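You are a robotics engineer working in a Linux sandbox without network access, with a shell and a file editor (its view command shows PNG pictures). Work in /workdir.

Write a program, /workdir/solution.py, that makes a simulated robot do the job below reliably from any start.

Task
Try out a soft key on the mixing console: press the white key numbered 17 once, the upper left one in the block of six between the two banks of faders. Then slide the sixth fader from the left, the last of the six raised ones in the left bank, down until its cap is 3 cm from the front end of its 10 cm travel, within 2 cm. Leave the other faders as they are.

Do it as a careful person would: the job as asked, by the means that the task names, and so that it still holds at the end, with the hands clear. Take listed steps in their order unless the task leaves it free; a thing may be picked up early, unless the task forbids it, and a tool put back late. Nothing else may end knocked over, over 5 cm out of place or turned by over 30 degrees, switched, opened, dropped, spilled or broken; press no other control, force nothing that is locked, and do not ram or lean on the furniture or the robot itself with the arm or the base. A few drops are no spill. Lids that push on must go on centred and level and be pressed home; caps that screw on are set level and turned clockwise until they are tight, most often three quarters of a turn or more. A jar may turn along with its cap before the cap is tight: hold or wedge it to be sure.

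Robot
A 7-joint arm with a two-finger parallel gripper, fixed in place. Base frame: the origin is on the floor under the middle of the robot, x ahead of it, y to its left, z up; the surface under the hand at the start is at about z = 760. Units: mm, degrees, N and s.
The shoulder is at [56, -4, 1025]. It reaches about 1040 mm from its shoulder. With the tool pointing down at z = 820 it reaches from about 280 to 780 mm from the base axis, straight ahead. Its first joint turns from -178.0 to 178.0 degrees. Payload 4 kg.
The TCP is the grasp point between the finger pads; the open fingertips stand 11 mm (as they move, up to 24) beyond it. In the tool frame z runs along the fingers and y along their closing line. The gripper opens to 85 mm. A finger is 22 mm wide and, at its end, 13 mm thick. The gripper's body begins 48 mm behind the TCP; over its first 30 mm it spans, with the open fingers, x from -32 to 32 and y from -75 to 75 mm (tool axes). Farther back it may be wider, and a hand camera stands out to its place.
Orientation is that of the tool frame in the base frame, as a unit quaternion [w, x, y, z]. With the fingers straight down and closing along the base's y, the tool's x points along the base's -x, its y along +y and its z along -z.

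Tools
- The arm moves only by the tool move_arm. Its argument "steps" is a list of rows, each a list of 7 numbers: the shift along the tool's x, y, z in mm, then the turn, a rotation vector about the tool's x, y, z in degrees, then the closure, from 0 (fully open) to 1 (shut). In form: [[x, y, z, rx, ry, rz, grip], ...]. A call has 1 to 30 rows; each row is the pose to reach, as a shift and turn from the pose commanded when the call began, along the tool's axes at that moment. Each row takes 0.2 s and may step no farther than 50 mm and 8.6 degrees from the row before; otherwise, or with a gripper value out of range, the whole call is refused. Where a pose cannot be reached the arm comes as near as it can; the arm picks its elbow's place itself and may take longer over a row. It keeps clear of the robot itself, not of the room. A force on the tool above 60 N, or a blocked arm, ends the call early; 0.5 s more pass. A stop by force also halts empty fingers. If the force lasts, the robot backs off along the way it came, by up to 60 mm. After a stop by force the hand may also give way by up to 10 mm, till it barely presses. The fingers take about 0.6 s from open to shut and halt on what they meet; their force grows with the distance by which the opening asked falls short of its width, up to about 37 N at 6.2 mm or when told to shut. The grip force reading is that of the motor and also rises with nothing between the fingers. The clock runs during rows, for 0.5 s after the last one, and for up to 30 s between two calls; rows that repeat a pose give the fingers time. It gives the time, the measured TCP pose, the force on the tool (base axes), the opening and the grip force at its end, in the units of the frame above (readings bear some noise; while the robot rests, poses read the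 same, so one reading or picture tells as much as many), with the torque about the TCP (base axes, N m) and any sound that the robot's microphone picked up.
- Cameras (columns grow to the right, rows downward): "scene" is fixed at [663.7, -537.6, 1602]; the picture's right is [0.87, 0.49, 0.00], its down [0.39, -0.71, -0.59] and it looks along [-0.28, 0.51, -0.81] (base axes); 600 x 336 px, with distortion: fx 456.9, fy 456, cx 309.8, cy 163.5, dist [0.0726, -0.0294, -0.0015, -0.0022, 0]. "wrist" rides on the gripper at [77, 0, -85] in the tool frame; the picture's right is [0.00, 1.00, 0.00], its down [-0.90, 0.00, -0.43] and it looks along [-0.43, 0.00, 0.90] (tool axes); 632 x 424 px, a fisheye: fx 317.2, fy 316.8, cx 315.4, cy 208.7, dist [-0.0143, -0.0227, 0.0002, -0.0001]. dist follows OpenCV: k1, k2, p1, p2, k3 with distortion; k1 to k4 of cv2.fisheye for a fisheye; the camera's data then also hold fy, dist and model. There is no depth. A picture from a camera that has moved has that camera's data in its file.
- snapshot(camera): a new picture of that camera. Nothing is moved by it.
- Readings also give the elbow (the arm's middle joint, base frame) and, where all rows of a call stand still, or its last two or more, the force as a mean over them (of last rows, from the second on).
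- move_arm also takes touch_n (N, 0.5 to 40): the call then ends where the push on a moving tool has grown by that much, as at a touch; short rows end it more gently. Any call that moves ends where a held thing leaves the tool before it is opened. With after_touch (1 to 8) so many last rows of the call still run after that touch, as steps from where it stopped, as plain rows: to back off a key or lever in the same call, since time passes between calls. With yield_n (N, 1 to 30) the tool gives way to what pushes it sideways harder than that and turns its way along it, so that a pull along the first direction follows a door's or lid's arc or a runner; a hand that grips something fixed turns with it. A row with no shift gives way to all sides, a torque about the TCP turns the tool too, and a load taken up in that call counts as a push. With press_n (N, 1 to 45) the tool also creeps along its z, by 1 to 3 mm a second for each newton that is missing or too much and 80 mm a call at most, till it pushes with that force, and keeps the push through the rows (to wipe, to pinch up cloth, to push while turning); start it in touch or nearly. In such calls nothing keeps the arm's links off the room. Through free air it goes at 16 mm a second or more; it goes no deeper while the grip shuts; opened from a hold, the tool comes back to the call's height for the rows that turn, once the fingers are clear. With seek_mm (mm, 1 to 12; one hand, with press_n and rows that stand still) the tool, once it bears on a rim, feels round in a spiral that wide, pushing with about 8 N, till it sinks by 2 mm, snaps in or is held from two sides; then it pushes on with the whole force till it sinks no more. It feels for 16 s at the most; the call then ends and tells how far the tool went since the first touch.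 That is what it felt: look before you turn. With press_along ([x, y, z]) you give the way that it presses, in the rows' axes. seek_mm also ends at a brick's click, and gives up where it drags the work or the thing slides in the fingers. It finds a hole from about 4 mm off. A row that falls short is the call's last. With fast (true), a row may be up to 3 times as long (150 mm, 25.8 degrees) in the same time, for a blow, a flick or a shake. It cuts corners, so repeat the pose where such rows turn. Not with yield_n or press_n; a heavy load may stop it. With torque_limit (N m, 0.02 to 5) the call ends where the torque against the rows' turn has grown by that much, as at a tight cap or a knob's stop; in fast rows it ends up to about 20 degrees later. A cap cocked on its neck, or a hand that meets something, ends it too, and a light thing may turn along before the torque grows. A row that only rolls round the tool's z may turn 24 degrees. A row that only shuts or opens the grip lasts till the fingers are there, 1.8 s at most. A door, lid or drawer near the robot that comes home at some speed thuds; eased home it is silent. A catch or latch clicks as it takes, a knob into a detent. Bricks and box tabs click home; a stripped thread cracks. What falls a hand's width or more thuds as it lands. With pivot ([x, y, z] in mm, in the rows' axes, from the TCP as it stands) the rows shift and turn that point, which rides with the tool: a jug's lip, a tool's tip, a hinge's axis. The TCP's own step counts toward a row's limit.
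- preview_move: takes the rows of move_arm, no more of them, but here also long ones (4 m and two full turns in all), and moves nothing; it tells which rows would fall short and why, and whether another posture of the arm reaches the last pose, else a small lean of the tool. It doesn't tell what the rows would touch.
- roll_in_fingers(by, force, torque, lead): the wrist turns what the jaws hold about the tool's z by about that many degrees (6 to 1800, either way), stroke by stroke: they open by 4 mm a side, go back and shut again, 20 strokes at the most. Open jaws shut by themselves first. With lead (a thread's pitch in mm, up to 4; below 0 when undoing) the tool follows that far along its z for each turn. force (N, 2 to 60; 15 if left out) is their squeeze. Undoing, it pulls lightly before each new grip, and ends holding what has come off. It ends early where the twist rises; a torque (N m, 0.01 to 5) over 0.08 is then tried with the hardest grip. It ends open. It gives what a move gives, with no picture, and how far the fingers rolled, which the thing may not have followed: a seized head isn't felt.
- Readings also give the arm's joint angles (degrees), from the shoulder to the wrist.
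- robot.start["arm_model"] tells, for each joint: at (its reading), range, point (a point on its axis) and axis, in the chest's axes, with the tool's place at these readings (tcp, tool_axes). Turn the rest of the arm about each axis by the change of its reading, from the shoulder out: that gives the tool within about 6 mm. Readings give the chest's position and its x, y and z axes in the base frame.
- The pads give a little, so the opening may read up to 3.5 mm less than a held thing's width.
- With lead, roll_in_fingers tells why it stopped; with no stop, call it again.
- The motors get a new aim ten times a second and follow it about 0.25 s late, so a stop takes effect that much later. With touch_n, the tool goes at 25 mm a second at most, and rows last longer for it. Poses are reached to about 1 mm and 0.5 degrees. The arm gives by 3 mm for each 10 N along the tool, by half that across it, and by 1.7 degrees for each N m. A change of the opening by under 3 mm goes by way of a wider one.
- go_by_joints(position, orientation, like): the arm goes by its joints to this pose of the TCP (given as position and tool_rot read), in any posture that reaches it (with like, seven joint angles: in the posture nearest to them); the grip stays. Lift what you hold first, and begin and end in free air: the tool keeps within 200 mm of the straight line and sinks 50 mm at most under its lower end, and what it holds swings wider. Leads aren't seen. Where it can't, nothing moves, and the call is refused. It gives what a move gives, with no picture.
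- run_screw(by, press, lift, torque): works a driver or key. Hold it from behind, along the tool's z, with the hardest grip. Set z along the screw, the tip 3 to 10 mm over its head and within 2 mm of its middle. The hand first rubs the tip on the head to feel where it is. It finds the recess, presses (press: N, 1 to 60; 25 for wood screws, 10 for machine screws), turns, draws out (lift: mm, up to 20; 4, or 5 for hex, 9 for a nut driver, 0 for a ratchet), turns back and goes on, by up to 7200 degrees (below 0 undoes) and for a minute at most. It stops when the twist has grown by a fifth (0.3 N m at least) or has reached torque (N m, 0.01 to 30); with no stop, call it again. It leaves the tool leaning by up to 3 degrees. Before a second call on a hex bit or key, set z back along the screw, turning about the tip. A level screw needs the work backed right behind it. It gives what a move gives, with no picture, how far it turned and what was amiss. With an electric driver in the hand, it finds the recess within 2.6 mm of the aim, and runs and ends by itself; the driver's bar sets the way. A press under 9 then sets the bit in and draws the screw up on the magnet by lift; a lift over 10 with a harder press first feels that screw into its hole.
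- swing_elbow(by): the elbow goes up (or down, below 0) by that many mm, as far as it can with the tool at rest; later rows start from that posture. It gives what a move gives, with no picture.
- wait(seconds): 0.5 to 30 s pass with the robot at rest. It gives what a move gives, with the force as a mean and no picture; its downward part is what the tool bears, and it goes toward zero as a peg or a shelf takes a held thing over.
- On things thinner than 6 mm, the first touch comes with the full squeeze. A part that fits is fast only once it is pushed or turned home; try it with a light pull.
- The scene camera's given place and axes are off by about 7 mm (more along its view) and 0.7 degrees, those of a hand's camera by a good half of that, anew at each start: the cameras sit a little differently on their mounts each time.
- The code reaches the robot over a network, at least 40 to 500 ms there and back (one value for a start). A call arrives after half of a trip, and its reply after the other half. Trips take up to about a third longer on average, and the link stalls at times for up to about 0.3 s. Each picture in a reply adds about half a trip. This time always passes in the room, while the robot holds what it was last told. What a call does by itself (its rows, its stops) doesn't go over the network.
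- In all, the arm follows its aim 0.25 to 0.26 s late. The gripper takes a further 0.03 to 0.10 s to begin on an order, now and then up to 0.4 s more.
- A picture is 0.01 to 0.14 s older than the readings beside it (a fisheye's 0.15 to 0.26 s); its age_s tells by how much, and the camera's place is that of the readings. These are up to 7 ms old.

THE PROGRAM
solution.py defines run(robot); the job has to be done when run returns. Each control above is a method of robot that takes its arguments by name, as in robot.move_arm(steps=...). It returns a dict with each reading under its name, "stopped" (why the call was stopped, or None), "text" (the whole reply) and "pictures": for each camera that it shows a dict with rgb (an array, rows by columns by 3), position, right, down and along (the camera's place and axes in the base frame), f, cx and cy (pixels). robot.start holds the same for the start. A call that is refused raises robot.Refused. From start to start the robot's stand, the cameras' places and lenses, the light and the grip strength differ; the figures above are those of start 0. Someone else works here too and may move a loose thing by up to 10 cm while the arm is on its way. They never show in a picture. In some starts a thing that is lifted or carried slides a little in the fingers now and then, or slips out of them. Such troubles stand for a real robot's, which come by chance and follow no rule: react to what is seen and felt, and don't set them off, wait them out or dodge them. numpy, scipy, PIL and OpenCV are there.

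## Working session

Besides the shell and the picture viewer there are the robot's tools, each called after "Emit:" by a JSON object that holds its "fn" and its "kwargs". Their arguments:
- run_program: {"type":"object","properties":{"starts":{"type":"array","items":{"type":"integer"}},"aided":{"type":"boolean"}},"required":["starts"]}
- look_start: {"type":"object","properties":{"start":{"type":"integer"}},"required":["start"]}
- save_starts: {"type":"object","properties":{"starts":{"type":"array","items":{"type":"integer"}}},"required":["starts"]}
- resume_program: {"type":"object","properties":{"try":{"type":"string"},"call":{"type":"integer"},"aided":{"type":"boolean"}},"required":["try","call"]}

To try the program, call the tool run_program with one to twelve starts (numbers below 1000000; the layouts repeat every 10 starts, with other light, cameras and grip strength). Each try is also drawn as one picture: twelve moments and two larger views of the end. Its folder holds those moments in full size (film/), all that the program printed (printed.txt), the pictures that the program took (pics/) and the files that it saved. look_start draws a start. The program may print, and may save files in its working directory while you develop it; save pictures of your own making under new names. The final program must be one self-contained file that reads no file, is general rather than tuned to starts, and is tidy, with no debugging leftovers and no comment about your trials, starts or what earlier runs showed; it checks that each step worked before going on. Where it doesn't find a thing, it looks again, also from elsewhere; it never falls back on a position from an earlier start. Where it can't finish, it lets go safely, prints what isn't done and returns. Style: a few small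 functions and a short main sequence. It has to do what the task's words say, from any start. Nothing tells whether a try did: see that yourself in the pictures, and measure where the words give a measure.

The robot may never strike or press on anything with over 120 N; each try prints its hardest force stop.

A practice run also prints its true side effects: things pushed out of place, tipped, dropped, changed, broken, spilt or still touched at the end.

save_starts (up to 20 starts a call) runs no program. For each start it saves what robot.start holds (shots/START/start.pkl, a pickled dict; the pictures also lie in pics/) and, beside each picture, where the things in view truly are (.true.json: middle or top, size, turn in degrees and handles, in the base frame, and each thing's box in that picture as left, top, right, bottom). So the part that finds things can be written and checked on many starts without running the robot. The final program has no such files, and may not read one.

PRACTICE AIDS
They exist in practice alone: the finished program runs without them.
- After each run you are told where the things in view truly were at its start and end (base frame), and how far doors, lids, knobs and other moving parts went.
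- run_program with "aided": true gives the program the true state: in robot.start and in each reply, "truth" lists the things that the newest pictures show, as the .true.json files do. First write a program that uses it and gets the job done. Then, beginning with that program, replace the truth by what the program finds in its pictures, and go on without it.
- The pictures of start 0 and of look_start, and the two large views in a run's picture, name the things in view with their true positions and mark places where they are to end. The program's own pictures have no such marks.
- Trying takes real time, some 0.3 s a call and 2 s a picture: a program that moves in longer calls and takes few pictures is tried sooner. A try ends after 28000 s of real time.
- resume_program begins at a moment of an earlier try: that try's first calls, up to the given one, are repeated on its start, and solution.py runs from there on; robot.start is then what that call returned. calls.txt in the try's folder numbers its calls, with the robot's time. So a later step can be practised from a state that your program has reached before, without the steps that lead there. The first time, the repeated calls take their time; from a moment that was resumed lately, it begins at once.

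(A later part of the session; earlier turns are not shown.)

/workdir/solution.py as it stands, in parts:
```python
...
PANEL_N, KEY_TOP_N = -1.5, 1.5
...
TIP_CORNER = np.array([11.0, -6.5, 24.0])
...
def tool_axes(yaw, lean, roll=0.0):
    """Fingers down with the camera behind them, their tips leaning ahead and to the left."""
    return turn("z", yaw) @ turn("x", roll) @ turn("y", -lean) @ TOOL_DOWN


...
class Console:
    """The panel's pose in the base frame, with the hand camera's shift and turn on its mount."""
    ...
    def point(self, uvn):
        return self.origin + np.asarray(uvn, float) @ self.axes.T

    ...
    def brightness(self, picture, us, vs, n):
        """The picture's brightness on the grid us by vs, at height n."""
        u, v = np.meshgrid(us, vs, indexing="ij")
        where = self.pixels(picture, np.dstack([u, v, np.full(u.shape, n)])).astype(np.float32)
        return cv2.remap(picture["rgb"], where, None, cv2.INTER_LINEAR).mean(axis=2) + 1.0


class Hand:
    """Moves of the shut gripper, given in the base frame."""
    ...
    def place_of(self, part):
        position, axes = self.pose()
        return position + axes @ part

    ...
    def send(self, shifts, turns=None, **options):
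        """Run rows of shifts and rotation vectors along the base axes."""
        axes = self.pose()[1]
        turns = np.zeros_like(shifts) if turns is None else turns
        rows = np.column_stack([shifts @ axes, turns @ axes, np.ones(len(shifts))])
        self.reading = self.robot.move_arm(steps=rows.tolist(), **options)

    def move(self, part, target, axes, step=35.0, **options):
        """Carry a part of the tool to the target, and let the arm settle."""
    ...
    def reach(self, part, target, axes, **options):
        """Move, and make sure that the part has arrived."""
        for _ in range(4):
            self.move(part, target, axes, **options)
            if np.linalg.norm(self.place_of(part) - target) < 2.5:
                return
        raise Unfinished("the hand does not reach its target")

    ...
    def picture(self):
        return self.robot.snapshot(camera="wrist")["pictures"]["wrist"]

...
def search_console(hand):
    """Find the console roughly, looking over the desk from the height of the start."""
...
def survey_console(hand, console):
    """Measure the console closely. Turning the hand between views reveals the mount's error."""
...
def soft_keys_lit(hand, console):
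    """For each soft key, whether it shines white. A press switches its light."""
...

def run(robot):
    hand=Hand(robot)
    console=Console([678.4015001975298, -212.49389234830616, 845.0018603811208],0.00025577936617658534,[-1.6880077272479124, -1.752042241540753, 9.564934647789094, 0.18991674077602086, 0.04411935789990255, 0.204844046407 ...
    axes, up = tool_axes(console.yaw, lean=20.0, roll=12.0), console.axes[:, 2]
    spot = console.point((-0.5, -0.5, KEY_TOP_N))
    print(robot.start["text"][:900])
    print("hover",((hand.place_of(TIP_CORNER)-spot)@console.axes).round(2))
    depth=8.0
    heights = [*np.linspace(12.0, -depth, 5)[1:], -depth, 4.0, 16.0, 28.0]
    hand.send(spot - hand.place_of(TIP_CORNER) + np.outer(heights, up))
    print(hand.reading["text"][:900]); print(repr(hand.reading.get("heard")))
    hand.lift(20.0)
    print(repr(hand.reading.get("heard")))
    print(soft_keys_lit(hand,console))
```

Emit:
{"fn": "resume_program", "kwargs": {"try": "020_start48206", "call": 13}}

```text
start 48206: the program ran to its end; ended at 25 s after 4 calls; force stops 0; side effects: none; picture: runs/021_start48206/film.png
truly, at the start (base frame, mm): soft seventeen key middle [679.0, -211.0, 845.0], slid to -0.0 (shut 0.0, open 2.0); strip six fader middle [636.0, -18.0, 847.0], slid to 70.5 (shut 0.0, open 100.0)
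truly, at the end (base frame, mm): soft seventeen key middle [679.0, -211.0, 845.0], slid to -0.0 (shut 0.0, open 2.0); strip six fader middle [636.0, -18.0, 847.0], slid to 70.5 (shut 0.0, open 100.0); route key middle [731.0, -238.0, 854.0], slid to -0.0 (shut 0.0, open 2.0); soft nineteen key middle [679.0, -237.0, 845.0], slid to -0.0 (shut 0.0, open 2.0); soft eighteen key middle [664.0, -211.0, 843.0], slid to -0.0 (shut 0.0, open 2.0); soft twenty key middle [664.0, -237.0, 843.0], slid to -0.0 (shut 0.0, open 2.0); soft twenty-one key middle [679.0, -263.0, 845.0], slid to -0.0 (shut 0.0, open 2.0); strip twelve solo key middle [713.0, -175.0, 849.0], slid to -0.0 (shut 0.0, open 2.0); strip twelve select key middle [731.0, -175.0, 854.0], slid to -0.0 (shut 0.0, open 2.0); soft twenty-two key middle [664.0, -263.0, 843.0], slid to -0.0 (shut 0.0, open 2.0); compressor mode key middle [771.0, -238.0, 864.0], slid to -0.0 (shut 0.0, open 2.0); strip twelve mute key middle [752.0, -175.0, 859.0], slid to -0.0 (shut 0.0, open 2.0); filter mode key middle [771.0, -264.0, 864.0], slid to -0.0 (shut 0.0, open 2.0); strip eleven solo key middle [713.0, -149.0, 849.0], slid to -0.0 (shut 0.0, open 2.0); strip thirteen solo key middle [713.0, -298.0, 849.0], slid to -0.0 (shut 0.0, open 2.0); gain mode key middle [785.0, -212.0, 867.0], slid to -0.0 (shut 0.0, open 2.0)
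truly, parts that move: soft seventeen key slides from 0 (shut) to 2 (open) mm: -0 at the start, -0 to -0 on the way, -0 at the end; strip six fader slides from 0 (shut) to 100 (open) mm: 70.5 at the start, 70.5 to 70.5 on the way, 70.5 at the end; strip ten fader slides from 0 (shut) to 100 (open) mm: -0 at the start, -0 to -0 on the way, -0 at the end; strip eleven fader slides from 0 (shut) to 100 (open) mm: -0 at the start, -0 to -0 on the way, -0 at the end; strip nine fader slides from 0 (shut) to 100 (open) mm: -0 at the start, -0 to -0 on the way, -0 at the end; strip twelve fader slides from 0 (shut) to 100 (open) mm: -0 at the start, -0 to -0 on the way, -0 at the end; strip eight fader slides from 0 (shut) to 100 (open) mm: -0 at the start, -0 to -0 on the way, -0 at the end; strip seven fader slides from 0 (shut) to 100 (open) mm: -0 at the start, -0 to -0 on the way, -0 at the end
time_s: 19.3
position: [679.0, -212.2, 885.7]
tool_rot: [0.174, 0.02, 0.979, 0.102]
contact_force: [-0.3, 0.1, -0.6]
mean force: [0.04, 0.3, 0.14]
wrist_torque: [0.01, 0.0, 0.0]
width: 0.1
finger_force: 33.2
joint angles: [-24.9, 45.9, 6.2, 72.2, -30.6, 53.2, -136.8]
elbow: [333.7, -133.8, 1317.6]
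joints allow a turn about the tool's z of: [50.0, -360.0]
chest position: [0.3, 0.0, 1024.9]
chest axes: [[1.0, 0.0, 0.0], [0.0, 1.0, 0.0], [0.0, 0.0, 1.0]]
hover [-0.02 -0.12 12.17]
time_s: 21.5
position: [677.3, -211.7, 903.2]
tool_rot: [0.172, 0.016, 0.98, 0.103]
contact_force: [0.4, -0.6, -0.4]
wrist_torque: [0.02, 0.06, 0.02]
width: 0.1
finger_force: 33.0
joint angles: [-24.5, 44.7, 7.0, 71.1, -30.3, 55.7, -137.5]
elbow: [327.0, -126.7, 1321.8]
joints allow a turn about the tool's z of: [50.0, -360.0]
chest position: [0.3, 0.0, 1024.9]
chest axes: [[1.0, 0.0, 0.0], [0.0, 1.0, 0.0], [0.0, 0.0, 1.0]]
heard: click
'click'
None
[False  True  True  True  True  True]
```

```bash
cd /workdir && python3 - <<'EOF'
s=open('solution.py').read()
i=s.index('    print("hover"')
s=s[:i]+'''    print(soft_keys_lit(hand,console))
    robot.wait(seconds=3)
    print(soft_keys_lit(hand,console))
'''
open('solution.py','w').write(s)
EOF
```

```text
(no output)
```

Emit:
{"fn": "resume_program", "kwargs": {"try": "020_start48206", "call": 14}}

```text
start 48206: the program ran to its end; ended at 28 s after 5 calls; force stops 0; side effects: none; picture: runs/022_start48206/film.png
truly, at the start (base frame, mm): soft seventeen key middle [679.0, -211.0, 845.0], slid to -0.0 (shut 0.0, open 2.0); strip six fader middle [636.0, -18.0, 847.0], slid to 70.5 (shut 0.0, open 100.0)
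truly, at the end (base frame, mm): soft seventeen key middle [679.0, -211.0, 845.0], slid to -0.0 (shut 0.0, open 2.0); strip six fader middle [636.0, -18.0, 847.0], slid to 70.5 (shut 0.0, open 100.0); route key middle [731.0, -238.0, 854.0], slid to -0.0 (shut 0.0, open 2.0); soft nineteen key middle [679.0, -237.0, 845.0], slid to -0.0 (shut 0.0, open 2.0); soft eighteen key middle [664.0, -211.0, 843.0], slid to -0.0 (shut 0.0, open 2.0); soft twenty key middle [664.0, -237.0, 843.0], slid to -0.0 (shut 0.0, open 2.0); soft twenty-one key middle [679.0, -263.0, 845.0], slid to -0.0 (shut 0.0, open 2.0); strip twelve solo key middle [713.0, -175.0, 849.0], slid to -0.0 (shut 0.0, open 2.0); strip twelve select key middle [731.0, -175.0, 854.0], slid to -0.0 (shut 0.0, open 2.0); soft twenty-two key middle [664.0, -263.0, 843.0], slid to -0.0 (shut 0.0, open 2.0); compressor mode key middle [771.0, -238.0, 864.0], slid to -0.0 (shut 0.0, open 2.0); strip twelve mute key middle [752.0, -175.0, 859.0], slid to -0.0 (shut 0.0, open 2.0); filter mode key middle [771.0, -264.0, 864.0], slid to -0.0 (shut 0.0, open 2.0); gain mode key middle [785.0, -212.0, 867.0], slid to -0.0 (shut 0.0, open 2.0); pan mode key middle [785.0, -238.0, 867.0], slid to -0.0 (shut 0.0, open 2.0); strip twelve knob middle [780.0, -175.0, 875.0], turned to 0.0 degrees (shut 0.0, open 360.0)
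truly, parts that move: soft seventeen key slides from 0 (shut) to 2 (open) mm: -0 at the start, -0 to -0 on the way, -0 at the end; strip six fader slides from 0 (shut) to 100 (open) mm: 70.5 at the start, 70.5 to 70.5 on the way, 70.5 at the end; soft eighteen key slides from 0 (shut) to 2 (open) mm: -0 at the start, -0 to -0 on the way, -0 at the end; soft nineteen key slides from 0 (shut) to 2 (open) mm: -0 at the start, -0 to -0 on the way, -0 at the end; soft twenty key slides from 0 (shut) to 2 (open) mm: -0 at the start, -0 to -0 on the way, -0 at the end; strip twelve solo key slides from 0 (shut) to 2 (open) mm: -0 at the start, -0 to -0 on the way, -0 at the end; soft twenty-one key slides from 0 (shut) to 2 (open) mm: -0 at the start, -0 to -0 on the way, -0 at the end; route key slides from 0 (shut) to 2 (open) mm: -0 at the start, -0 to -0 on the way, -0 at the end
time_s: 21.5
position: [677.2, -211.4, 903.1]
tool_rot: [0.174, 0.02, 0.979, 0.102]
contact_force: [-0.3, 0.1, -0.8]
wrist_torque: [0.0, 0.02, 0.03]
width: 0.0
finger_force: 32.9
joint angles: [-24.4, 44.5, 7.1, 71.6, -30.4, 55.2, -137.7]
elbow: [327.0, -125.7, 1326.0]
joints allow a turn about the tool's z of: [50.0, -360.0]
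chest position: [0.3, 0.0, 1024.9]
chest axes: [[1.0, 0.0, 0.0], [0.0, 1.0, 0.0], [0.0, 0.0, 1.0]]
heard: click
[ True  True  True  True  True  True]
[ True  True  True  True  True  True]
```

```bash
cd /workdir && python3 - <<'EOF'
s=open('solution.py').read()
head=s[:s.index('def run(robot)')]
line=[l for l in s.splitlines() if 'console=Console(' in l][0].strip()
rig='''
class Rig:
    def __init__(self, robot, console=None):
        self.hand=Hand(robot)
        self.c=console or survey_console(self.hand, search_console(self.hand))
        self.up=self.c.axes[:,2]
        self.setup()
    def setup(self, lean=20.0, roll=12.0, at=(-0.5,-0.5), part=TIP_CORNER, yaw=0.0):
        self.axes=tool_axes(self.c.yaw+yaw, lean, roll); self.part=np.array(part,float)
        self.spot=self.c.point((*at, KEY_TOP_N))
        self.hand.reach(self.part, self.spot+30*self.up, self.axes)
    def lit(self):
        p=self.hand.picture()
        us, vs = np.arange(-3.5, -0.4), np.arange(-4.0, 4.1)
        a=[np.median(self.c.brightness(p,u+us,v+vs,KEY_TOP_N)) for u,v in ((0,0),(-15,-26),(-15,-52))]
        return bool(a[0]>0.72*min(a[1:]))
    def stroke(self, heights, **kw):
        self.hand.send(self.spot-self.hand.place_of(self.part)+np.outer(heights,self.up), **kw)
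        return str(self.hand.reading.get("heard")).count("click")
    def where(self):
        return ((self.hand.place_of(self.part)-self.spot)@self.c.axes).round(1).tolist()
    def series(self, name, heights, n, per=1, **kw):
        out=[]; bad=0; before=self.lit()
        for i in range(n):
            k=0
            for j in range(per):
                self.hand.move(self.part, self.spot+12*self.up, self.axes, step=8.0)
                k+=self.stroke(heights, **kw)
            now=self.lit()
            ok=(k==per) and ((now!=before)==bool(per%2))
            out.append('.' if ok else f"[{k}{'T' if now!=before else '-'}]"); bad+=not ok
            before=now
        print(name, f"{bad}/{n*per}", ''.join(out))
'''
open('dev/righead.py','w').write(head+rig)
open('dev/c48206.txt','w').write(line)
open('solution.py','w').write(head+rig+f'''
def run(robot):
    {line}
    r=Rig(robot,console)
    print("lit",r.lit())
    r.stroke([20,12,6,3,3])
    for d in np.arange(1.0,-9.1,-1.0):
        r.hand.send(np.outer([-1.0,-1,-1],r.up))
        rd=r.hand.reading
        print(r.where(), rd["contact_force"], rd.get("heard"), r.lit())
    for d in range(10):
        r.hand.send(np.outer([1.0,1,1],r.up))
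        rd=r.hand.reading
        print(r.where(), rd["contact_force"], rd.get("heard"), r.lit())
    r.stroke([10,20,28]); print(r.lit())
    r.series("base",[7,2,-3,-8,-8,4,16,28],100)
''')
EOF
```

```text
(no output)
```

Emit:
{"fn": "resume_program", "kwargs": {"try": "020_start48206", "call": 13}}

```text
start 48206: the program ran to its end; ended at 427 s after 348 calls; force stops 0; side effects: none; picture: runs/023_start48206/film.png
truly, at the start (base frame, mm): soft seventeen key middle [679.0, -211.0, 845.0], slid to -0.0 (shut 0.0, open 2.0); strip six fader middle [636.0, -18.0, 847.0], slid to 70.5 (shut 0.0, open 100.0)
truly, at the end (base frame, mm): soft seventeen key middle [679.0, -211.0, 845.0], slid to -0.0 (shut 0.0, open 2.0); strip six fader middle [636.0, -18.0, 847.0], slid to 70.5 (shut 0.0, open 100.0); soft eighteen key middle [664.0, -211.0, 843.0], slid to -0.0 (shut 0.0, open 2.0); soft nineteen key middle [679.0, -237.0, 845.0], slid to -0.0 (shut 0.0, open 2.0); soft twenty key middle [664.0, -237.0, 843.0], slid to -0.0 (shut 0.0, open 2.0); strip twelve solo key middle [713.0, -175.0, 849.0], slid to -0.0 (shut 0.0, open 2.0); route key middle [731.0, -238.0, 854.0], slid to -0.0 (shut 0.0, open 2.0); soft twenty-one key middle [679.0, -263.0, 845.0], slid to -0.0 (shut 0.0, open 2.0); soft twenty-two key middle [664.0, -263.0, 843.0], slid to -0.0 (shut 0.0, open 2.0); strip twelve select key middle [731.0, -175.0, 854.0], slid to -0.0 (shut 0.0, open 2.0); strip eleven solo key middle [713.0, -149.0, 849.0], slid to -0.0 (shut 0.0, open 2.0); strip twelve mute key middle [752.0, -175.0, 859.0], slid to -0.0 (shut 0.0, open 2.0); strip eleven select key middle [731.0, -149.0, 854.0], slid to -0.0 (shut 0.0,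 open 2.0); right layer a key middle [621.0, -262.0, 840.0], slid to -0.0 (shut 0.0, open 2.0); compressor mode key middle [771.0, -238.0, 864.0], slid to -0.0 (shut 0.0, open 2.0); strip eleven mute key middle [752.0, -149.0, 859.0], slid to -0.0 (shut 0.0, open 2.0)
truly, parts that move: soft seventeen key slides from 0 (shut) to 2 (open) mm: -0 at the start, -0 to 1.5 on the way, -0 at the end; strip six fader slides from 0 (shut) to 100 (open) mm: 70.5 at the start, 70.5 to 70.5 on the way, 70.5 at the end; soft eighteen key slides from 0 (shut) to 2 (open) mm: -0 at the start, -0 to -0 on the way, -0 at the end; soft nineteen key slides from 0 (shut) to 2 (open) mm: -0 at the start, -0 to -0 on the way, -0 at the end; soft twenty key slides from 0 (shut) to 2 (open) mm: -0 at the start, -0 to -0 on the way, -0 at the end; strip twelve solo key slides from 0 (shut) to 2 (open) mm: -0 at the start, -0 to -0 on the way, -0 at the end; soft twenty-one key slides from 0 (shut) to 2 (open) mm: -0 at the start, -0 to -0 on the way, -0 at the end; route key slides from 0 (shut) to 2 (open) mm: -0 at the start, -0 to -0 on the way, -0 at the end
lit True
[0.6, -0.8, 2.5] [-0.5, 0.9, 0.3] None True
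[0.5, -0.8, 1.7] [-1.0, 0.2, 0.2] None True
[0.2, -0.7, 0.8] [-0.7, 0.4, -0.9] None True
[0.6, -0.7, 0.1] [0.2, -0.6, 0.1] None True
[0.5, -0.6, 0.0] [0.7, -1.1, 1.4] None True
[0.6, -0.6, -1.5] [0.6, 0.4, 1.9] click False
[0.4, -0.7, -2.0] [-0.4, 0.7, 3.7] None False
[0.3, -0.8, -2.1] [0.1, -1.3, 3.8] None False
[0.3, -0.8, -2.4] [-0.9, -0.2, 4.3] None False
[0.4, -0.7, -2.7] [0.6, -1.3, 5.6] None False
[0.4, -0.8, -2.7] [0.3, 0.3, 6.2] None False
[0.4, -0.8, -2.6] [-1.2, 0.7, 5.4] None False
[0.4, -0.8, -2.3] [1.2, -0.1, 3.7] None False
[0.5, -0.8, -2.2] [0.9, 0.9, 3.9] None False
[0.2, -0.7, -2.0] [2.2, 0.0, 2.8] None False
[0.0, -0.6, -1.6] [-0.5, 0.4, 1.7] None False
[0.0, -0.6, -0.3] [0.3, -0.6, 0.8] None False
[-0.1, -0.6, -0.0] [0.4, 0.2, 0.1] None False
[0.3, 0.1, 0.8] [-0.2, 0.1, 0.4] None False
[1.4, 0.1, 2.0] [-0.2, -0.1, 0.0] None False
[0.6, 0.4, 3.2] [0.5, -0.2, 0.0] None False
False
base 6/100 ...................[2-].........................................[2T]..............[1-].[1-].[2-].............[1-].....
```

```bash
cd /workdir && tail -32 runs/013_start1/solution.py; for r in 006_start1 007_start1 008_start1 009_start1 010_start1 011_start1 012_start1 013_start4; do echo == $r; cut -c1-110 runs/$r/printed.txt | grep -v DEV | head -14; done
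```

```text
        print(f"Done: key 17 pressed once, fader 6 at {cap:.0f} mm.")
    except (Unfinished, robot.Refused) as reason:
        print(f"Not done: {', '.join(to_do)} ({reason}).")
    lift_clear(hand)

def rig(robot):
    hand = Hand(robot)
    console = survey_console(hand, search_console(hand))
    up = console.axes[:, 2]
    def trial(name, n=15, lean=12.0, roll=0.0, yaw=0.0, grip=1.0, at=(-1.0,2.0), part=TIP_EDGE, path=None):
        spot = console.point((*at, KEY_TOP)); part=np.array(part,float)
        axes=turn("z",console.yaw)@turn("x",roll)@turn("y",-lean)@turn("z",yaw)@TOOL_DOWN
        hand.grip=grip
        hand.go(spot + 25.0 * up, axes, part)
        hand.go(spot + 4.0 * up, axes, part, within=3.5, step=4)
        if path is None: path=[3,*np.arange(1.5,-6.1,-1.25),*np.arange(-4.75,2,1.25),4]*2
        a=[]
        for i in range(n):
            r=hand.send(spot-hand.place_of(part)+np.outer(path, up))
            a.append(str(str(r.get("heard")).count("click"))+("!" if r["stopped"] else ""))
        print(name,"".join(map(str,a)),"w",r["width"],"ff",r["finger_force"])
        hand.go(spot + 30.0 * up, axes, part)
    return trial
def run(robot):
    trial=rig(robot)
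    C=(11,-6.5,24)
    k=dict(n=25,lean=20,roll=12,part=C,at=(-1,-1))
    trial("20",path=[4,0,-4,-8,-8,4,8]*4,**k)
    trial("25",path=[7,2,-3,-8,-8,4,12]*4,**k)
    trial("30",path=[4,-2,-8,-8,4,10,10]*4,**k)
    k=dict(n=25,lean=30,roll=14,part=C,at=(-1,-1))
    trial("l30 22",path=[5.5,1,-3.5,-8,-8,4,10]*4,**k)
== 006_start1
Traceback (most recent call last):
  File "solution.py", line 367, in run
    trial("A",[*np.arange(-1.0, -17.0, -1.0), -4.0, 10.0],touch_n=4.0,after_touch=2)
    ~~~~~^^^^^^^^^^^^^^^^^^^^^^^^^^^^^^^^^^^^^^^^^^^^^^^^^^^^^^^^^^^^^^^^^^^^^^^^^^^
  File "solution.py", line 358, in trial
    hand.go(spot + (7.0+rng.uniform(-.5,.5)) * up, axes, TIP_EDGE, within=2.5)
    ~~~~~~~^^^^^^^^^^^^^^^^^^^^^^^^^^^^^^^^^^^^^^^^^^^^^^^^^^^^^^^^^^^^^^^^^^^
  File "solution.py", line 103, in go
    raise Unfinished(f"the hand was stopped: {stopped}")
<run_path>.Unfinished: the hand was stopped: stopped in row 3: the force on the tool passed its limit at 60 N 
== 007_start1
17.2 3 [  1.2  -1.3 -17.2] [-0.8 -1.1  6.7] [1.2, -0.6, 0.1] []
21.4 18 [-0.7 -0.  10. ] [-0.5  1.2 25. ] [0.1, 0.5, 0.4] ['a touch in row 13; it went on from row 17', 'heard
22.7 3 [  1.7  -1.3 -17.4] [ 1.4 -1.1  7.1] [0.1, -0.6, -0.6] []
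26.5 18 [-0.7 -0.  10. ] [-0.2 -2.4 25.6] [-0.1, 0.4, 0.1] ['a touch in row 11; it went on from row 17', 'hear
27.8 3 [  1.7   2.4 -19. ] [ 1.  -1.7  4.7] [0.2, -0.1, 0.7] []
29.1 3 [-1.1  1.5  1.8] [0.5 1.1 7.8] [-0.3, 0.0, -0.3] []
33.5 18 [-0.7 -0.  10. ] [-0.2  1.8 25.1] [0.1, 1.3, -1.0] ['a touch in row 14; it went on from row 17', 'hear
34.8 3 [  1.3  -1.7 -17.6] [-2.  -0.3  7. ] [0.3, 1.8, 0.0] []
38.9 18 [-0.7 -0.  10. ] [-0.2 -1.6 26.1] [0.0, 0.1, 0.2] ['a touch in row 13; it went on from row 17', 'heard
40.2 3 [  1.6   1.5 -19.2] [-0.7  1.2  5.1] [0.2, -0.3, -0.1] []
44.1 18 [-0.7 -0.  10. ] [-0.   2.4 23.4] [0.1, 0.4, 0.1] ['a touch in row 12; it went on from row 17', 'heard
45.4 3 [  1.2  -2.4 -16.5] [ 0.1 -0.5  7.4] [0.0, 0.6, 0.1] []
49.6 18 [-0.7 -0.  10. ] [-0.5  0.2 27. ] [0.1, 0.5, 0.6] ['a touch in row 13; it went on from row 17', 'heard
50.9 3 [  1.8  -0.2 -19.6] [-0.1  0.9  4.7] [0.8, 0.7, -0.1] []
== 008_start1
C2 1([ 0.4 -0.6 -1.2],3N)+0 1([-0.9 -0.2 -1.6],5N)+0 1([ 1.   1.1 -1.3],5N)+0 2([-0.1  0.2 -1.4],7N)+0 1([ 0.2
C4.5 1 1 1 1 1 1 1 1 1 1 1 1 1 2 1 1 1 1 1 1 1 1 1 2 1 start sd [0.6 0.8 0.5] mean [0.  0.1 7.7]
C3 1 2 2 1 1 1 1 2 1 2 2 2 start sd [0.5 0.4 0.6] mean [0.  0.4 7.5]
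C1.5 1 0 0 0 0 1 2 1 2 0 2 0 start sd [0.6 0.8 0.5] mean [-0.4  0.2  7.4]
== 009_start1
hold7 1([-0.6 -0.4 -1.6],7N)+0 1([-1.2 -0.7 -1.8],8N)+0 1([ 1.2  2.  -1.9],6N)+0 2([-0.2 -0.9 -1.9],9N)+0 2([ 
hold9 1([-0.1  0.1 -2. ],10N)+0 2([ 0.6 -0.4 -2. ],8N)+0 2([-0.2  0.5 -2. ],8N)+0 1([ 0.5  0.6 -2.1],11N)+0 2(
slow7 1 1 1 1 1 1 1 1 1 2 1 1 1 1 1 1 1 1 1 1 1 1 1 1 1 1 1 1 1 1 1 1 1 1 1 1 1 2 1 1 start sd [0.6 0.7 0.6] m
mid7 1 1 2 1 1 1 1 2 2 1 1 1 2 1 1 1 1 1 1 1 1 1 1 1 1 1 1 1 1 2 1 1 1 1 1 1 2 1 1 1 start sd [0.7 0.7 0.6] me
fast7 1 3! 1 2 2! 3 2 1 2 1 2! 1 2! 1 1 2 2 1 1 2 1 1 2! 1 1 3! 1 2 1 1 1 1 2 2 3! 1 1 2 2 2 start sd [0.9 0.8
fast7nohold 1 1 2 1 1 2 1 1 1 1 2 1 1 1 1 1 1 2! 1 2 start sd [0.4 0.8 0.9] mean [ 0.4 -0.2  8.4]
mid9 1 1 1 1 1 1 1 1 1 1 1 1 1 1 1 2 1 1 2 1 1 1 1 1 1 1 1 1 1 1 1 1 1 1 1 1 1 1 1 1 start sd [0.7 0.6 0.7] me
== 010_start1
5mm/s down 113221111112112121111111121111 up 001121100100011010010111000101 F [ 9.6 11.5]
10mm/s down 1111211211311111111111111111111111111111 up 1001101001100100010200000111010012010101 F [10.3 12.9]
15mm/s down 1111111111111101112111111111111111111111 up 1000000110010000001010100000100000000000 F [11.5 14.2]
press6 down 1212211212111111111112211111111111121221 up 0000000000100100000000000000000000000000 F [5.6 7. ]
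flat15 down 1111111141211111111111141111211111113131 up 0000022002004200000210003130440120000030 F [12.1 16.3]
== 011_start1
base 234324444324443 w 0.0 ff 35.3
grip.97 444434424233342 w 2.1 ff 0.0
lean25 333434222324234 w 0.0 ff 35.8
lean38 424222432422223 w 0.0 ff 35.5
corner 222322222222232 w 0.0 ff 35.3
onepad 232422322232223 w 0.0 ff 35.4
open 322323222323444 w 26.2 ff 0.0
rear 344232342233423 w 0.0 ff 35.8
front 433344334233222 w 0.0 ff 34.9
== 012_start1
l20r12 242242424233222 w 0.0 ff 35.3
l20r22 342224223233223 w 0.0 ff 35.0
l12r8 322322222232222 w 0.0 ff 35.4
l32r15 222223222222223 w 0.0 ff 35.3
l20r-12 422322222222233 w 0.0 ff 34.6
l25y45 223222222223322 w 0.0 ff 35.5
fast l20r12 4444444444444444444444444 w 0.0 ff 35.0
15/30 l20r12 344333333333333333333433433333 w 0.0 ff 34.9
== 013_start4
20 4444444444444444444444444 w 0.0 ff 32.1
25 4444444444444444444444444 w 0.0 ff 32.1
30 4444444444444444444444444 w 0.0 ff 31.8
l30 22 4444444444444444444444444 w 0.0 ff 32.0
```

```bash
cd /workdir && cat >> dev/righead.py <<'EOF'
    def split(self, variants, n):
        log={k:[] for k in variants}
        before=self.lit()
        for i in range(n):
            for name,(down,up) in variants.items():
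                self.hand.move(self.part, self.spot+12*self.up, self.axes, step=8.0)
                a=self.stroke(down); s=self.hand.reading["stopped"]; f=self.hand.reading["contact_force"][2]; mid=self.lit()
                base=self.hand.place_of(self.part)
                self.hand.send(np.outer(up,self.up)); b=str(self.hand.reading.get("heard")).count("click"); now=self.lit()
                d=f"{a}{'T' if mid!=before else '-'}{'!' if s else ''}"; u=f"{b}{'T' if now!=mid else '-'}"
                log[name].append((d,u,f)); before=now
        from collections import Counter
        for k,v in log.items():
            print(k,"down",dict(Counter(x[0] for x in v)),"up",dict(Counter(x[1] for x in v)),"F",round(np.mean([x[2] for x in v]),1))
def ramp(v,depth,start=12.0):
    return [*np.arange(start-0.2*v,-depth+0.01,-0.2*v).round(2),-depth]
EOF
cp dev/righead.py solution.py && cat >> solution.py <<'EOF'
def run(robot):
    r=Rig(robot)
    r.split({"v25d8":(ramp(25,8),[12,24,36]),"v15d8":(ramp(15,8),[12,24,36]),"v20d12":(ramp(20,12),[16,28,40]),"v35d12":(ramp(35,12),[16,28,40])},50)
EOF
```

```text
(no output)
```

Emit:
{"fn": "run_program", "kwargs": {"starts": [48206,37,31], "aided": true}}

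```text
start 48206: the program ran to its end; ended at 918 s after 1011 calls; force stops 0; side effects: none; picture: runs/024_start48206/film.png
truly, at the start (base frame, mm): soft seventeen key middle [679.0, -211.0, 845.0], slid to -0.0 (shut 0.0, open 2.0); strip six fader middle [636.0, -18.0, 847.0], slid to 70.5 (shut 0.0, open 100.0)
truly, at the end (base frame, mm): soft seventeen key middle [679.0, -211.0, 845.0], slid to -0.0 (shut 0.0, open 2.0); strip six fader middle [636.0, -18.0, 847.0], slid to 70.5 (shut 0.0, open 100.0); soft eighteen key middle [664.0, -211.0, 843.0], slid to -0.0 (shut 0.0, open 2.0); soft nineteen key middle [679.0, -237.0, 845.0], slid to -0.0 (shut 0.0, open 2.0); soft twenty key middle [664.0, -237.0, 843.0], slid to -0.0 (shut 0.0, open 2.0); strip twelve solo key middle [713.0, -175.0, 849.0], slid to -0.0 (shut 0.0, open 2.0); route key middle [731.0, -238.0, 854.0], slid to -0.0 (shut 0.0, open 2.0); soft twenty-one key middle [679.0, -263.0, 845.0], slid to -0.0 (shut 0.0, open 2.0); strip twelve select key middle [731.0, -175.0, 854.0], slid to -0.0 (shut 0.0, open 2.0); soft twenty-two key middle [664.0, -263.0, 843.0], slid to -0.0 (shut 0.0, open 2.0); strip eleven solo key middle [713.0, -149.0, 849.0], slid to -0.0 (shut 0.0, open 2.0); strip twelve mute key middle [752.0, -175.0, 859.0], slid to -0.0 (shut 0.0, open 2.0); strip eleven select key middle [731.0, -149.0, 854.0], slid to -0.0 (shut 0.0, open 2.0); right layer a key middle [621.0, -262.0, 840.0], slid to -0.0 (shut 0.0, open 2.0); compressor mode key middle [771.0, -238.0, 864.0], slid to -0.0 (shut 0.0, open 2.0); strip eleven mute key middle [752.0, -149.0, 859.0], slid to -0.0 (shut 0.0, open 2.0)
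truly, parts that move: soft seventeen key slides from 0 (shut) to 2 (open) mm: -0 at the start, -0 to 1.5 on the way, -0 at the end; strip six fader slides from 0 (shut) to 100 (open) mm: 70.5 at the start, 70.5 to 70.5 on the way, 70.5 at the end; strip ten fader slides from 0 (shut) to 100 (open) mm: -0 at the start, -0 to -0 on the way, -0 at the end; strip eleven fader slides from 0 (shut) to 100 (open) mm: -0 at the start, -0 to -0 on the way, -0 at the end; strip nine fader slides from 0 (shut) to 100 (open) mm: -0 at the start, -0 to -0 on the way, -0 at the end; strip twelve fader slides from 0 (shut) to 100 (open) mm: -0 at the start, -0 to -0 on the way, -0 at the end; strip eight fader slides from 0 (shut) to 100 (open) mm: -0 at the start, -0 to -0 on the way, -0 at the end; strip seven fader slides from 0 (shut) to 100 (open) mm: -0 at the start, -0 to -0 on the way, -0 at the end
v25d8 down {'1T': 49, '2-': 1} up {'0-': 50} F 7.3
v15d8 down {'2-': 1, '1T': 45, '1-': 3, '2T': 1} up {'0-': 48, '0T': 2} F 7.3
v20d12 down {'1T': 46, '2-': 3, '1-': 1} up {'0-': 50} F 12.1
v35d12 down {'1T': 47, '1-': 2, '2-': 1} up {'0-': 49, '0T': 1} F 12.3

start 37: the program ran to its end; ended at 1048 s after 1011 calls; force stops 0; side effects: none; picture: runs/024_start37/film.png
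truly, at the start (base frame, mm): strip six fader middle [636.0, 82.0, 847.0], slid to 70.5 (shut 0.0, open 100.0)
truly, at the end (base frame, mm): soft seventeen key middle [679.0, -112.0, 845.0], slid to -0.0 (shut 0.0, open 2.0); strip six fader middle [636.0, 82.0, 847.0], slid to 70.5 (shut 0.0, open 100.0); soft eighteen key middle [664.0, -112.0, 843.0], slid to -0.0 (shut 0.0, open 2.0); soft nineteen key middle [679.0, -138.0, 845.0], slid to -0.0 (shut 0.0, open 2.0); soft twenty key middle [664.0, -138.0, 843.0], slid to -0.0 (shut 0.0, open 2.0); strip twelve solo key middle [713.0, -76.0, 849.0], slid to -0.0 (shut 0.0, open 2.0); route key middle [731.0, -138.0, 854.0], slid to -0.0 (shut 0.0, open 2.0); strip twelve select key middle [731.0, -76.0, 854.0], slid to -0.0 (shut 0.0, open 2.0); soft twenty-one key middle [679.0, -164.0, 845.0], slid to -0.0 (shut 0.0, open 2.0); soft twenty-two key middle [664.0, -164.0, 843.0], slid to -0.0 (shut 0.0, open 2.0); strip eleven solo key middle [713.0, -49.0, 849.0], slid to -0.0 (shut 0.0, open 2.0); strip twelve mute key middle [752.0, -76.0, 859.0], slid to -0.0 (shut 0.0, open 2.0); strip eleven select key middle [731.0, -49.0, 854.0], slid to -0.0 (shut 0.0, open 2.0); right layer a key middle [621.0, -163.0, 840.0], slid to -0.0 (shut 0.0, open 2.0); strip eleven mute key middle [752.0, -49.0, 859.0], slid to -0.0 (shut 0.0, open 2.0); strip ten solo key middle [713.0, -23.0, 849.0], slid to -0.0 (shut 0.0, open 2.0)
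truly, parts that move: strip six fader slides from 0 (shut) to 100 (open) mm: 70.5 at the start, 70.5 to 70.5 on the way, 70.5 at the end; strip twelve fader slides from 0 (shut) to 100 (open) mm: -0 at the start, -0 to -0 on the way, -0 at the end; strip thirteen fader slides from 0 (shut) to 100 (open) mm: -0 at the start, -0 to -0 on the way, -0 at the end; strip eleven fader slides from 0 (shut) to 100 (open) mm: -0 at the start, -0 to -0 on the way, -0 at the end; strip fourteen fader slides from 0 (shut) to 100 (open) mm: -0 at the start, -0 to -0 on the way, -0 at the end; strip ten fader slides from 0 (shut) to 100 (open) mm: -0 at the start, -0 to -0 on the way, -0 at the end; strip fifteen fader slides from 0 (shut) to 100 (open) mm: -0 at the start, -0 to -0 on the way, -0 at the end; strip nine fader slides from 0 (shut) to 100 (open) mm: -0 at the start, -0 to -0 on the way, -0 at the end
v25d8 down {'1T': 50} up {'0-': 50} F 6.6
v15d8 down {'1T': 48, '1-': 1, '2-': 1} up {'0-': 50} F 6.8
v20d12 down {'1T': 50} up {'0-': 50} F 11.8
v35d12 down {'1T': 50} up {'0-': 50} F 11.8

start 31: the program ran to its end; ended at 1366 s after 1011 calls; force stops 0; side effects: none; picture: runs/024_start31/film.png
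truly, at the start (base frame, mm): strip six fader middle [636.0, 82.0, 847.0], slid to 70.5 (shut 0.0, open 100.0); strip thirteen fader middle [566.0, -198.0, 842.0], slid to -0.0 (shut 0.0, open 100.0); strip fourteen fader middle [566.0, -224.0, 842.0], slid to -0.0 (shut 0.0, open 100.0); strip fifteen fader middle [566.0, -250.0, 842.0], slid to -0.0 (shut 0.0, open 100.0); strip twelve fader middle [566.0, -75.0, 842.0], slid to -0.0 (shut 0.0, open 100.0); strip sixteen fader middle [566.0, -277.0, 842.0], slid to -0.0 (shut 0.0, open 100.0); strip eleven fader middle [566.0, -49.0, 842.0], slid to -0.0 (shut 0.0, open 100.0); strip seventeen fader middle [566.0, -303.0, 842.0], slid to -0.0 (shut 0.0, open 100.0)
truly, at the end (base frame, mm): soft seventeen key middle [679.0, -111.0, 845.0], slid to -0.0 (shut 0.0, open 2.0); strip six fader middle [636.0, 82.0, 847.0], slid to 70.5 (shut 0.0, open 100.0); soft eighteen key middle [664.0, -111.0, 843.0], slid to -0.0 (shut 0.0, open 2.0); soft nineteen key middle [679.0, -137.0, 845.0], slid to -0.0 (shut 0.0, open 2.0); soft twenty key middle [664.0, -137.0, 843.0], slid to -0.0 (shut 0.0, open 2.0); strip twelve solo key middle [713.0, -75.0, 849.0], slid to -0.0 (shut 0.0, open 2.0); route key middle [731.0, -138.0, 854.0], slid to -0.0 (shut 0.0, open 2.0); soft twenty-one key middle [679.0, -163.0, 845.0], slid to -0.0 (shut 0.0, open 2.0); soft twenty-two key middle [664.0, -163.0, 843.0], slid to -0.0 (shut 0.0, open 2.0); strip twelve select key middle [731.0, -75.0, 854.0], slid to -0.0 (shut 0.0, open 2.0); strip eleven solo key middle [713.0, -49.0, 849.0], slid to -0.0 (shut 0.0, open 2.0); strip twelve mute key middle [752.0, -75.0, 859.0], slid to -0.0 (shut 0.0, open 2.0); strip eleven select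 key middle [731.0, -49.0, 854.0], slid to -0.0 (shut 0.0, open 2.0); right layer a key middle [621.0, -162.0, 840.0], slid to -0.0 (shut 0.0, open 2.0); compressor mode key middle [771.0, -138.0, 864.0], slid to -0.0 (shut 0.0, open 2.0); strip eleven mute key middle [752.0, -49.0, 859.0], slid to -0.0 (shut 0.0, open 2.0)
truly, parts that move: strip six fader slides from 0 (shut) to 100 (open) mm: 70.5 at the start, 70.5 to 70.5 on the way, 70.5 at the end; strip thirteen fader slides from 0 (shut) to 100 (open) mm: -0 at the start, -0 to -0 on the way, -0 at the end; strip fourteen fader slides from 0 (shut) to 100 (open) mm: -0 at the start, -0 to -0 on the way, -0 at the end; strip fifteen fader slides from 0 (shut) to 100 (open) mm: -0 at the start, -0 to -0 on the way, -0 at the end; strip twelve fader slides from 0 (shut) to 100 (open) mm: -0 at the start, -0 to -0 on the way, -0 at the end; strip sixteen fader slides from 0 (shut) to 100 (open) mm: -0 at the start, -0 to -0 on the way, -0 at the end; strip eleven fader slides from 0 (shut) to 100 (open) mm: -0 at the start, -0 to -0 on the way, -0 at the end; strip seventeen fader slides from 0 (shut) to 100 (open) mm: -0 at the start, -0 to -0 on the way, -0 at the end
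v25d8 down {'1T': 50} up {'0-': 48, '0T': 2} F 6.5
v15d8 down {'1T': 50} up {'0-': 49, '0T': 1} F 6.7
v20d12 down {'1T': 49, '1-': 1} up {'0-': 50} F 11.7
v35d12 down {'1T': 50} up {'0-': 50} F 11.9
```

```bash
cd /workdir && cat >> dev/righead.py <<'EOF'
def depth_of(reply):
    for t in reply.get("truth") or []:
        if t.get("name")=="soft seventeen key": return t.get("now")
def lit_now(r):
    rep=r.hand.robot.snapshot(camera="wrist"); p=rep["pictures"]["wrist"]
    us, vs = np.arange(-3.5, -0.4), np.arange(-4.0, 4.1)
    a=[np.median(r.c.brightness(p,u+us,v+vs,KEY_TOP_N)) for u,v in ((0,0),(-15,-26),(-15,-52))]
    return bool(a[0]>0.72*min(a[1:])), depth_of(rep)
EOF
cp dev/righead.py solution.py && cat >> solution.py <<EOF
def run(robot):
    $(cat dev/c48206.txt)
    r=Rig(robot,console)
    r.stroke([20,12,6,3,1,1])
    before,d=lit_now(r); out=[]; way=-1; rng=np.random.default_rng(0); low,high=0.1,1.3
    for i in range(130):
        r.hand.send(np.outer([0.15,0.3,0.45],way*r.up))
        k=str(r.hand.reading.get("heard")).count("click")
        now,d=lit_now(r)
        out.append(f"{d}{'c'*k}{'T' if now!=before else ''}"); before=now
        if d is None: continue
        if way<0 and d>=high: way=1; low=rng.uniform(0.3,1.1)
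        elif way>0 and d<=low: way=-1; high=rng.uniform(1.1,1.5)
    print(" ".join(out))
    for depth in (4,6,9):
        r.stroke([10,12,12]); r.stroke(ramp(25,depth)); before,d=lit_now(r); f=r.hand.reading["contact_force"]
        for name,vec in (("z",r.up),("v",r.c.axes[:,1]),("u",r.c.axes[:,0])):
            o=[]
            for i in range(4):
                amp=0.8 if name=="z" else 2.5
                r.hand.send(np.outer(amp*np.array([1,0,-1,0]*4),vec))
                k=str(r.hand.reading.get("heard")).count("click"); now,d=lit_now(r)
                o.append(f"{d}{'c'*k}{'T' if now!=before else ''}"); before=now
            print(depth,f,name,o)
    r.stroke([10,20,30])
EOF
```

```text
(no output)
```

Emit:
{"fn": "resume_program", "kwargs": {"try": "020_start48206", "call": 13, "aided": true}}

```text
start 48206: the program ran to its end; ended at 338 s after 345 calls; force stops 0; side effects: none; picture: runs/025_start48206/film.png
truly, at the start (base frame, mm): soft seventeen key middle [679.0, -211.0, 845.0], slid to -0.0 (shut 0.0, open 2.0); strip six fader middle [636.0, -18.0, 847.0], slid to 70.5 (shut 0.0, open 100.0)
truly, at the end (base frame, mm): soft seventeen key middle [679.0, -211.0, 845.0], slid to -0.0 (shut 0.0, open 2.0); strip six fader middle [636.0, -18.0, 847.0], slid to 70.5 (shut 0.0, open 100.0); soft eighteen key middle [664.0, -211.0, 843.0], slid to -0.0 (shut 0.0, open 2.0); soft nineteen key middle [679.0, -237.0, 845.0], slid to -0.0 (shut 0.0, open 2.0); soft twenty key middle [664.0, -237.0, 843.0], slid to -0.0 (shut 0.0, open 2.0); strip twelve solo key middle [713.0, -175.0, 849.0], slid to -0.0 (shut 0.0, open 2.0); route key middle [731.0, -238.0, 854.0], slid to -0.0 (shut 0.0, open 2.0); soft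 twenty-one key middle [679.0, -263.0, 845.0], slid to -0.0 (shut 0.0, open 2.0); soft twenty-two key middle [664.0, -263.0, 843.0], slid to -0.0 (shut 0.0, open 2.0); strip twelve select key middle [731.0, -175.0, 854.0], slid to -0.0 (shut 0.0, open 2.0); strip eleven solo key middle [713.0, -149.0, 849.0], slid to -0.0 (shut 0.0, open 2.0); strip twelve mute key middle [752.0, -175.0, 859.0], slid to -0.0 (shut 0.0, open 2.0); strip eleven select key middle [731.0, -149.0, 854.0], slid to -0.0 (shut 0.0, open 2.0); right layer a key middle [621.0, -262.0, 840.0], slid to -0.0 (shut 0.0, open 2.0); compressor mode key middle [771.0, -238.0, 864.0], slid to -0.0 (shut 0.0, open 2.0); strip eleven mute key middle [752.0, -149.0, 859.0], slid to -0.0 (shut 0.0, open 2.0)
truly, parts that move: soft seventeen key slides from 0 (shut) to 2 (open) mm: -0 at the start, -0 to 1.5 on the way, -0 at the end; strip six fader slides from 0 (shut) to 100 (open) mm: 70.5 at the start, 70.5 to 70.5 on the way, 70.5 at the end; soft eighteen key slides from 0 (shut) to 2 (open) mm: -0 at the start, -0 to -0 on the way, -0 at the end; soft nineteen key slides from 0 (shut) to 2 (open) mm: -0 at the start, -0 to -0 on the way, -0 at the end; soft twenty key slides from 0 (shut) to 2 (open) mm: -0 at the start, -0 to -0 on the way, -0 at the end; strip twelve solo key slides from 0 (shut) to 2 (open) mm: -0 at the start, -0 to -0 on the way, -0 at the end; soft twenty-one key slides from 0 (shut) to 2 (open) mm: -0 at the start, -0 to -0 on the way, -0 at the end; route key slides from 0 (shut) to 2 (open) mm: -0 at the start, -0 to -0 on the way, -0 at the end
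-0.0 -0.0 -0.0 -0.0 -0.0 0.0 0.6 0.6T 0.6 1.4ccT 1.2 0.9 0.2 1.2cT 0.8T 1.5c 0.6T 0.5 0.4 -0.0 0.3 0.5c 0.9cT 1.2 1.3 1.0 0.6 0.1 1.2cT 1.3 1.2 1.5 1.5 1.5 1.3 0.8 -0.0 0.3 0.9ccT 1.1cc 1.4 0.8cT 1.3 0.9 0.6 0.6 1.3 0.9cT 1.4 1.5 1.3 1.2 1.1 0.1 1.1cT 1.1cT 1.3 1.5 1.5 0.9 0.8 1.5 1.1 0.8 0.6 1.3cT 1.1 0.5 0.9c 0.9cT 1.2 1.5 0.9 1.3 0.9 0.6 -0.0 0.3 1.2cT 1.5 0.9 0.5c 0.1 -0.0 1.1cc 1.5 1.1 0.7 1.3 0.8 1.3c 1.5 1.5 1.3 1.2 1.3 0.9cT 0.2 0.6T 0.6 0.9c 0.8 1.2 1.3 0.9 1.5 1.4 1.1 0.7 1.5 1.0 0.7 1.2 1.2 1.5 1.2cT 1.5 0.6 0.3 0.4 0.9c 1.2 1.5 1.1 0.7 0.7 1.5 1.3 0.9 0.5
4 [-0.1, 1.2, 2.8] z ['1.5', '1.5', '1.5', '1.5']
4 [-0.1, 1.2, 2.8] v ['1.5cccc', '1.4cccT', '1.5cc', '1.5ccT']
4 [-0.1, 1.2, 2.8] u ['1.5cccc', '1.5ccccT', '1.5ccccT', '1.5']
6 [-3.6, -0.1, 5.5] z ['1.5', '1.5', '1.5', '1.5']
6 [-3.6, -0.1, 5.5] v ['1.5', '1.5', '1.5', '1.5']
6 [-3.6, -0.1, 5.5] u ['1.5', '1.5', '1.5', '1.5']
9 [-1.6, -0.3, 7.1] z ['1.5', '1.5', '1.5', '1.5']
9 [-1.6, -0.3, 7.1] v ['1.5', '1.5', '1.5', '1.5']
9 [-1.6, -0.3, 7.1] u ['1.5', '1.5', '1.5', '1.5']
```

```bash
cd /workdir && python3 - <<'EOF'
import cv2,glob,numpy as np
fs=sorted(glob.glob('runs/020_start5010/film/*.png')); print(fs, cv2.imread(fs[0]).shape)
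a=cv2.imread(fs[0]); b=cv2.imread(fs[-1]); c=cv2.imread(fs[3])
def up(i): return cv2.convertScaleAbs(cv2.resize(i,None,fx=1.0,fy=1.0),alpha=1.8)
w=cv2.imread('runs/020_start5010/pics/000_wrist.png'); w2=cv2.imread(sorted(glob.glob('runs/020_start5010/pics/*wrist.png'))[-1])
top=np.hstack([up(c),up(b)]); bot=np.hstack([cv2.convertScaleAbs(w,alpha=2),cv2.convertScaleAbs(w2,alpha=2)])
top=cv2.resize(top,(bot.shape[1],int(top.shape[0]*bot.shape[1]/top.shape[1])))
cv2.imwrite('view/hand.png',np.vstack([top,bot]))
EOF
```

```text
['runs/020_start5010/film/00_0s.png', 'runs/020_start5010/film/01_5s.png', 'runs/020_start5010/film/02_5s.png', 'runs/020_start5010/film/03_14s.png', 'runs/020_start5010/film/04_19s.png', 'runs/020_start5010/film/05_25s.png', 'runs/020_start5010/film/06_25s.png', 'runs/020_start5010/film/07_31s.png', 'runs/020_start5010/film/08_40s.png', 'runs/020_start5010/film/09_46s.png', 'runs/020_start5010/film/10_46s.png', 'runs/020_start5010/film/11_46s.png'] (400, 640, 3)
```

View /workdir/view/hand.png

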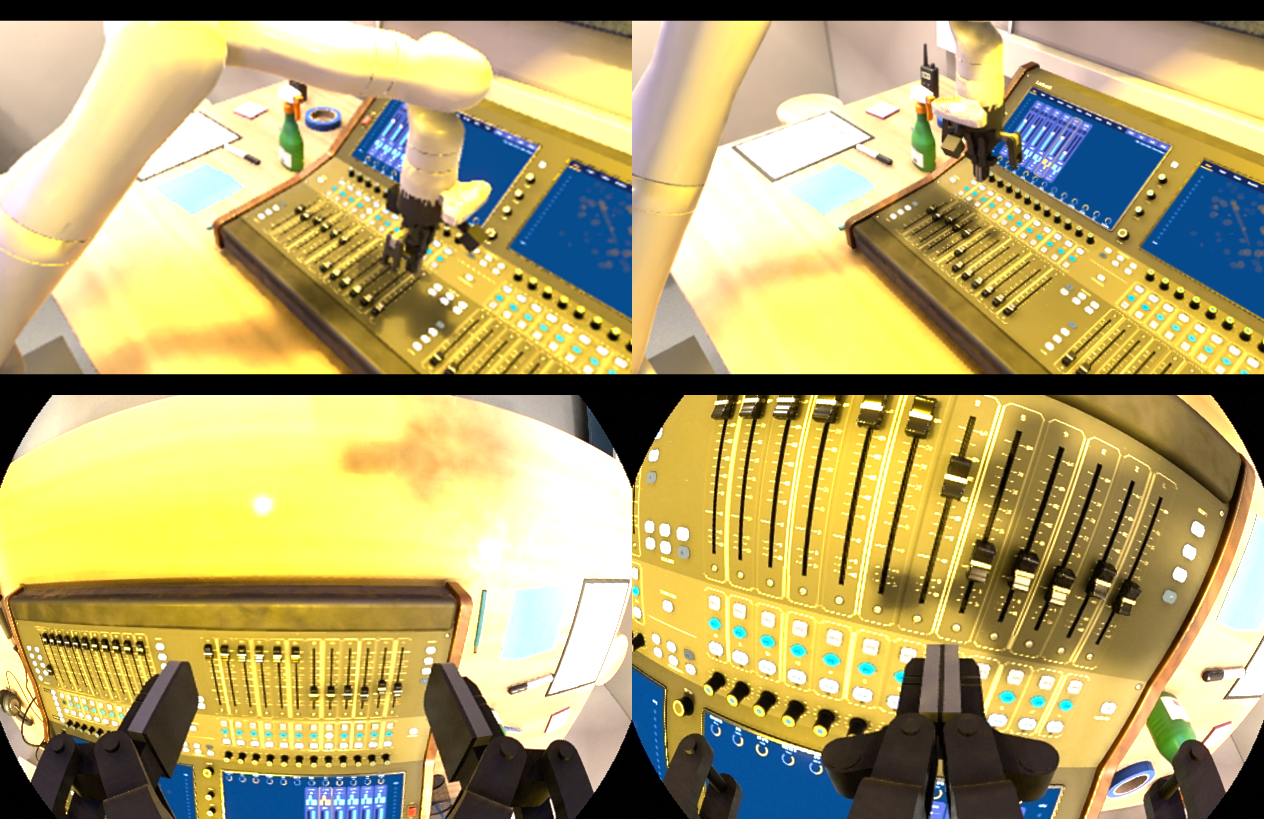

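```bash
cd /workdir && cp dev/righead.py solution.py && cat >> solution.py <<EOF
def run(robot):
    $(cat dev/c48206.txt)
    console.origin=np.array([679.0,-211.4,845.0])
    r=Rig(robot,console)
    def probe(at):
        r.spot=r.c.point((*at,KEY_TOP_N))
        r.stroke([8,8,8]); k=r.stroke(ramp(20,7,8)); w=(r.hand.place_of(r.part)-r.c.origin)@r.c.axes
        r.hand.send(np.outer([15,15],r.up))
        return f"({w[0]:.1f},{w[1]:.1f},{w[2]:.1f})c{k}"
    print("v", " ".join(probe((0,v)) for v in np.arange(-12,14.1,1.5)))
    print("u", " ".join(probe((u,0)) for u in np.arange(-9,12.1,1.5)))
    for at in [(0,0),(0,3),(0,-3),(-2.5,0),(2.5,0)]:
        r.spot=r.c.point((*at,KEY_TOP_N)); o=[]
        for i in range(40):
            r.stroke([5,5]); o.append(r.stroke([3,*ramp(7.5,6,3),-6,20]))
        print(at,"".join(map(str,o)),sum(o)-len(o))
    r.stroke([10,20,30])
EOF
```

```text
(no output)
```

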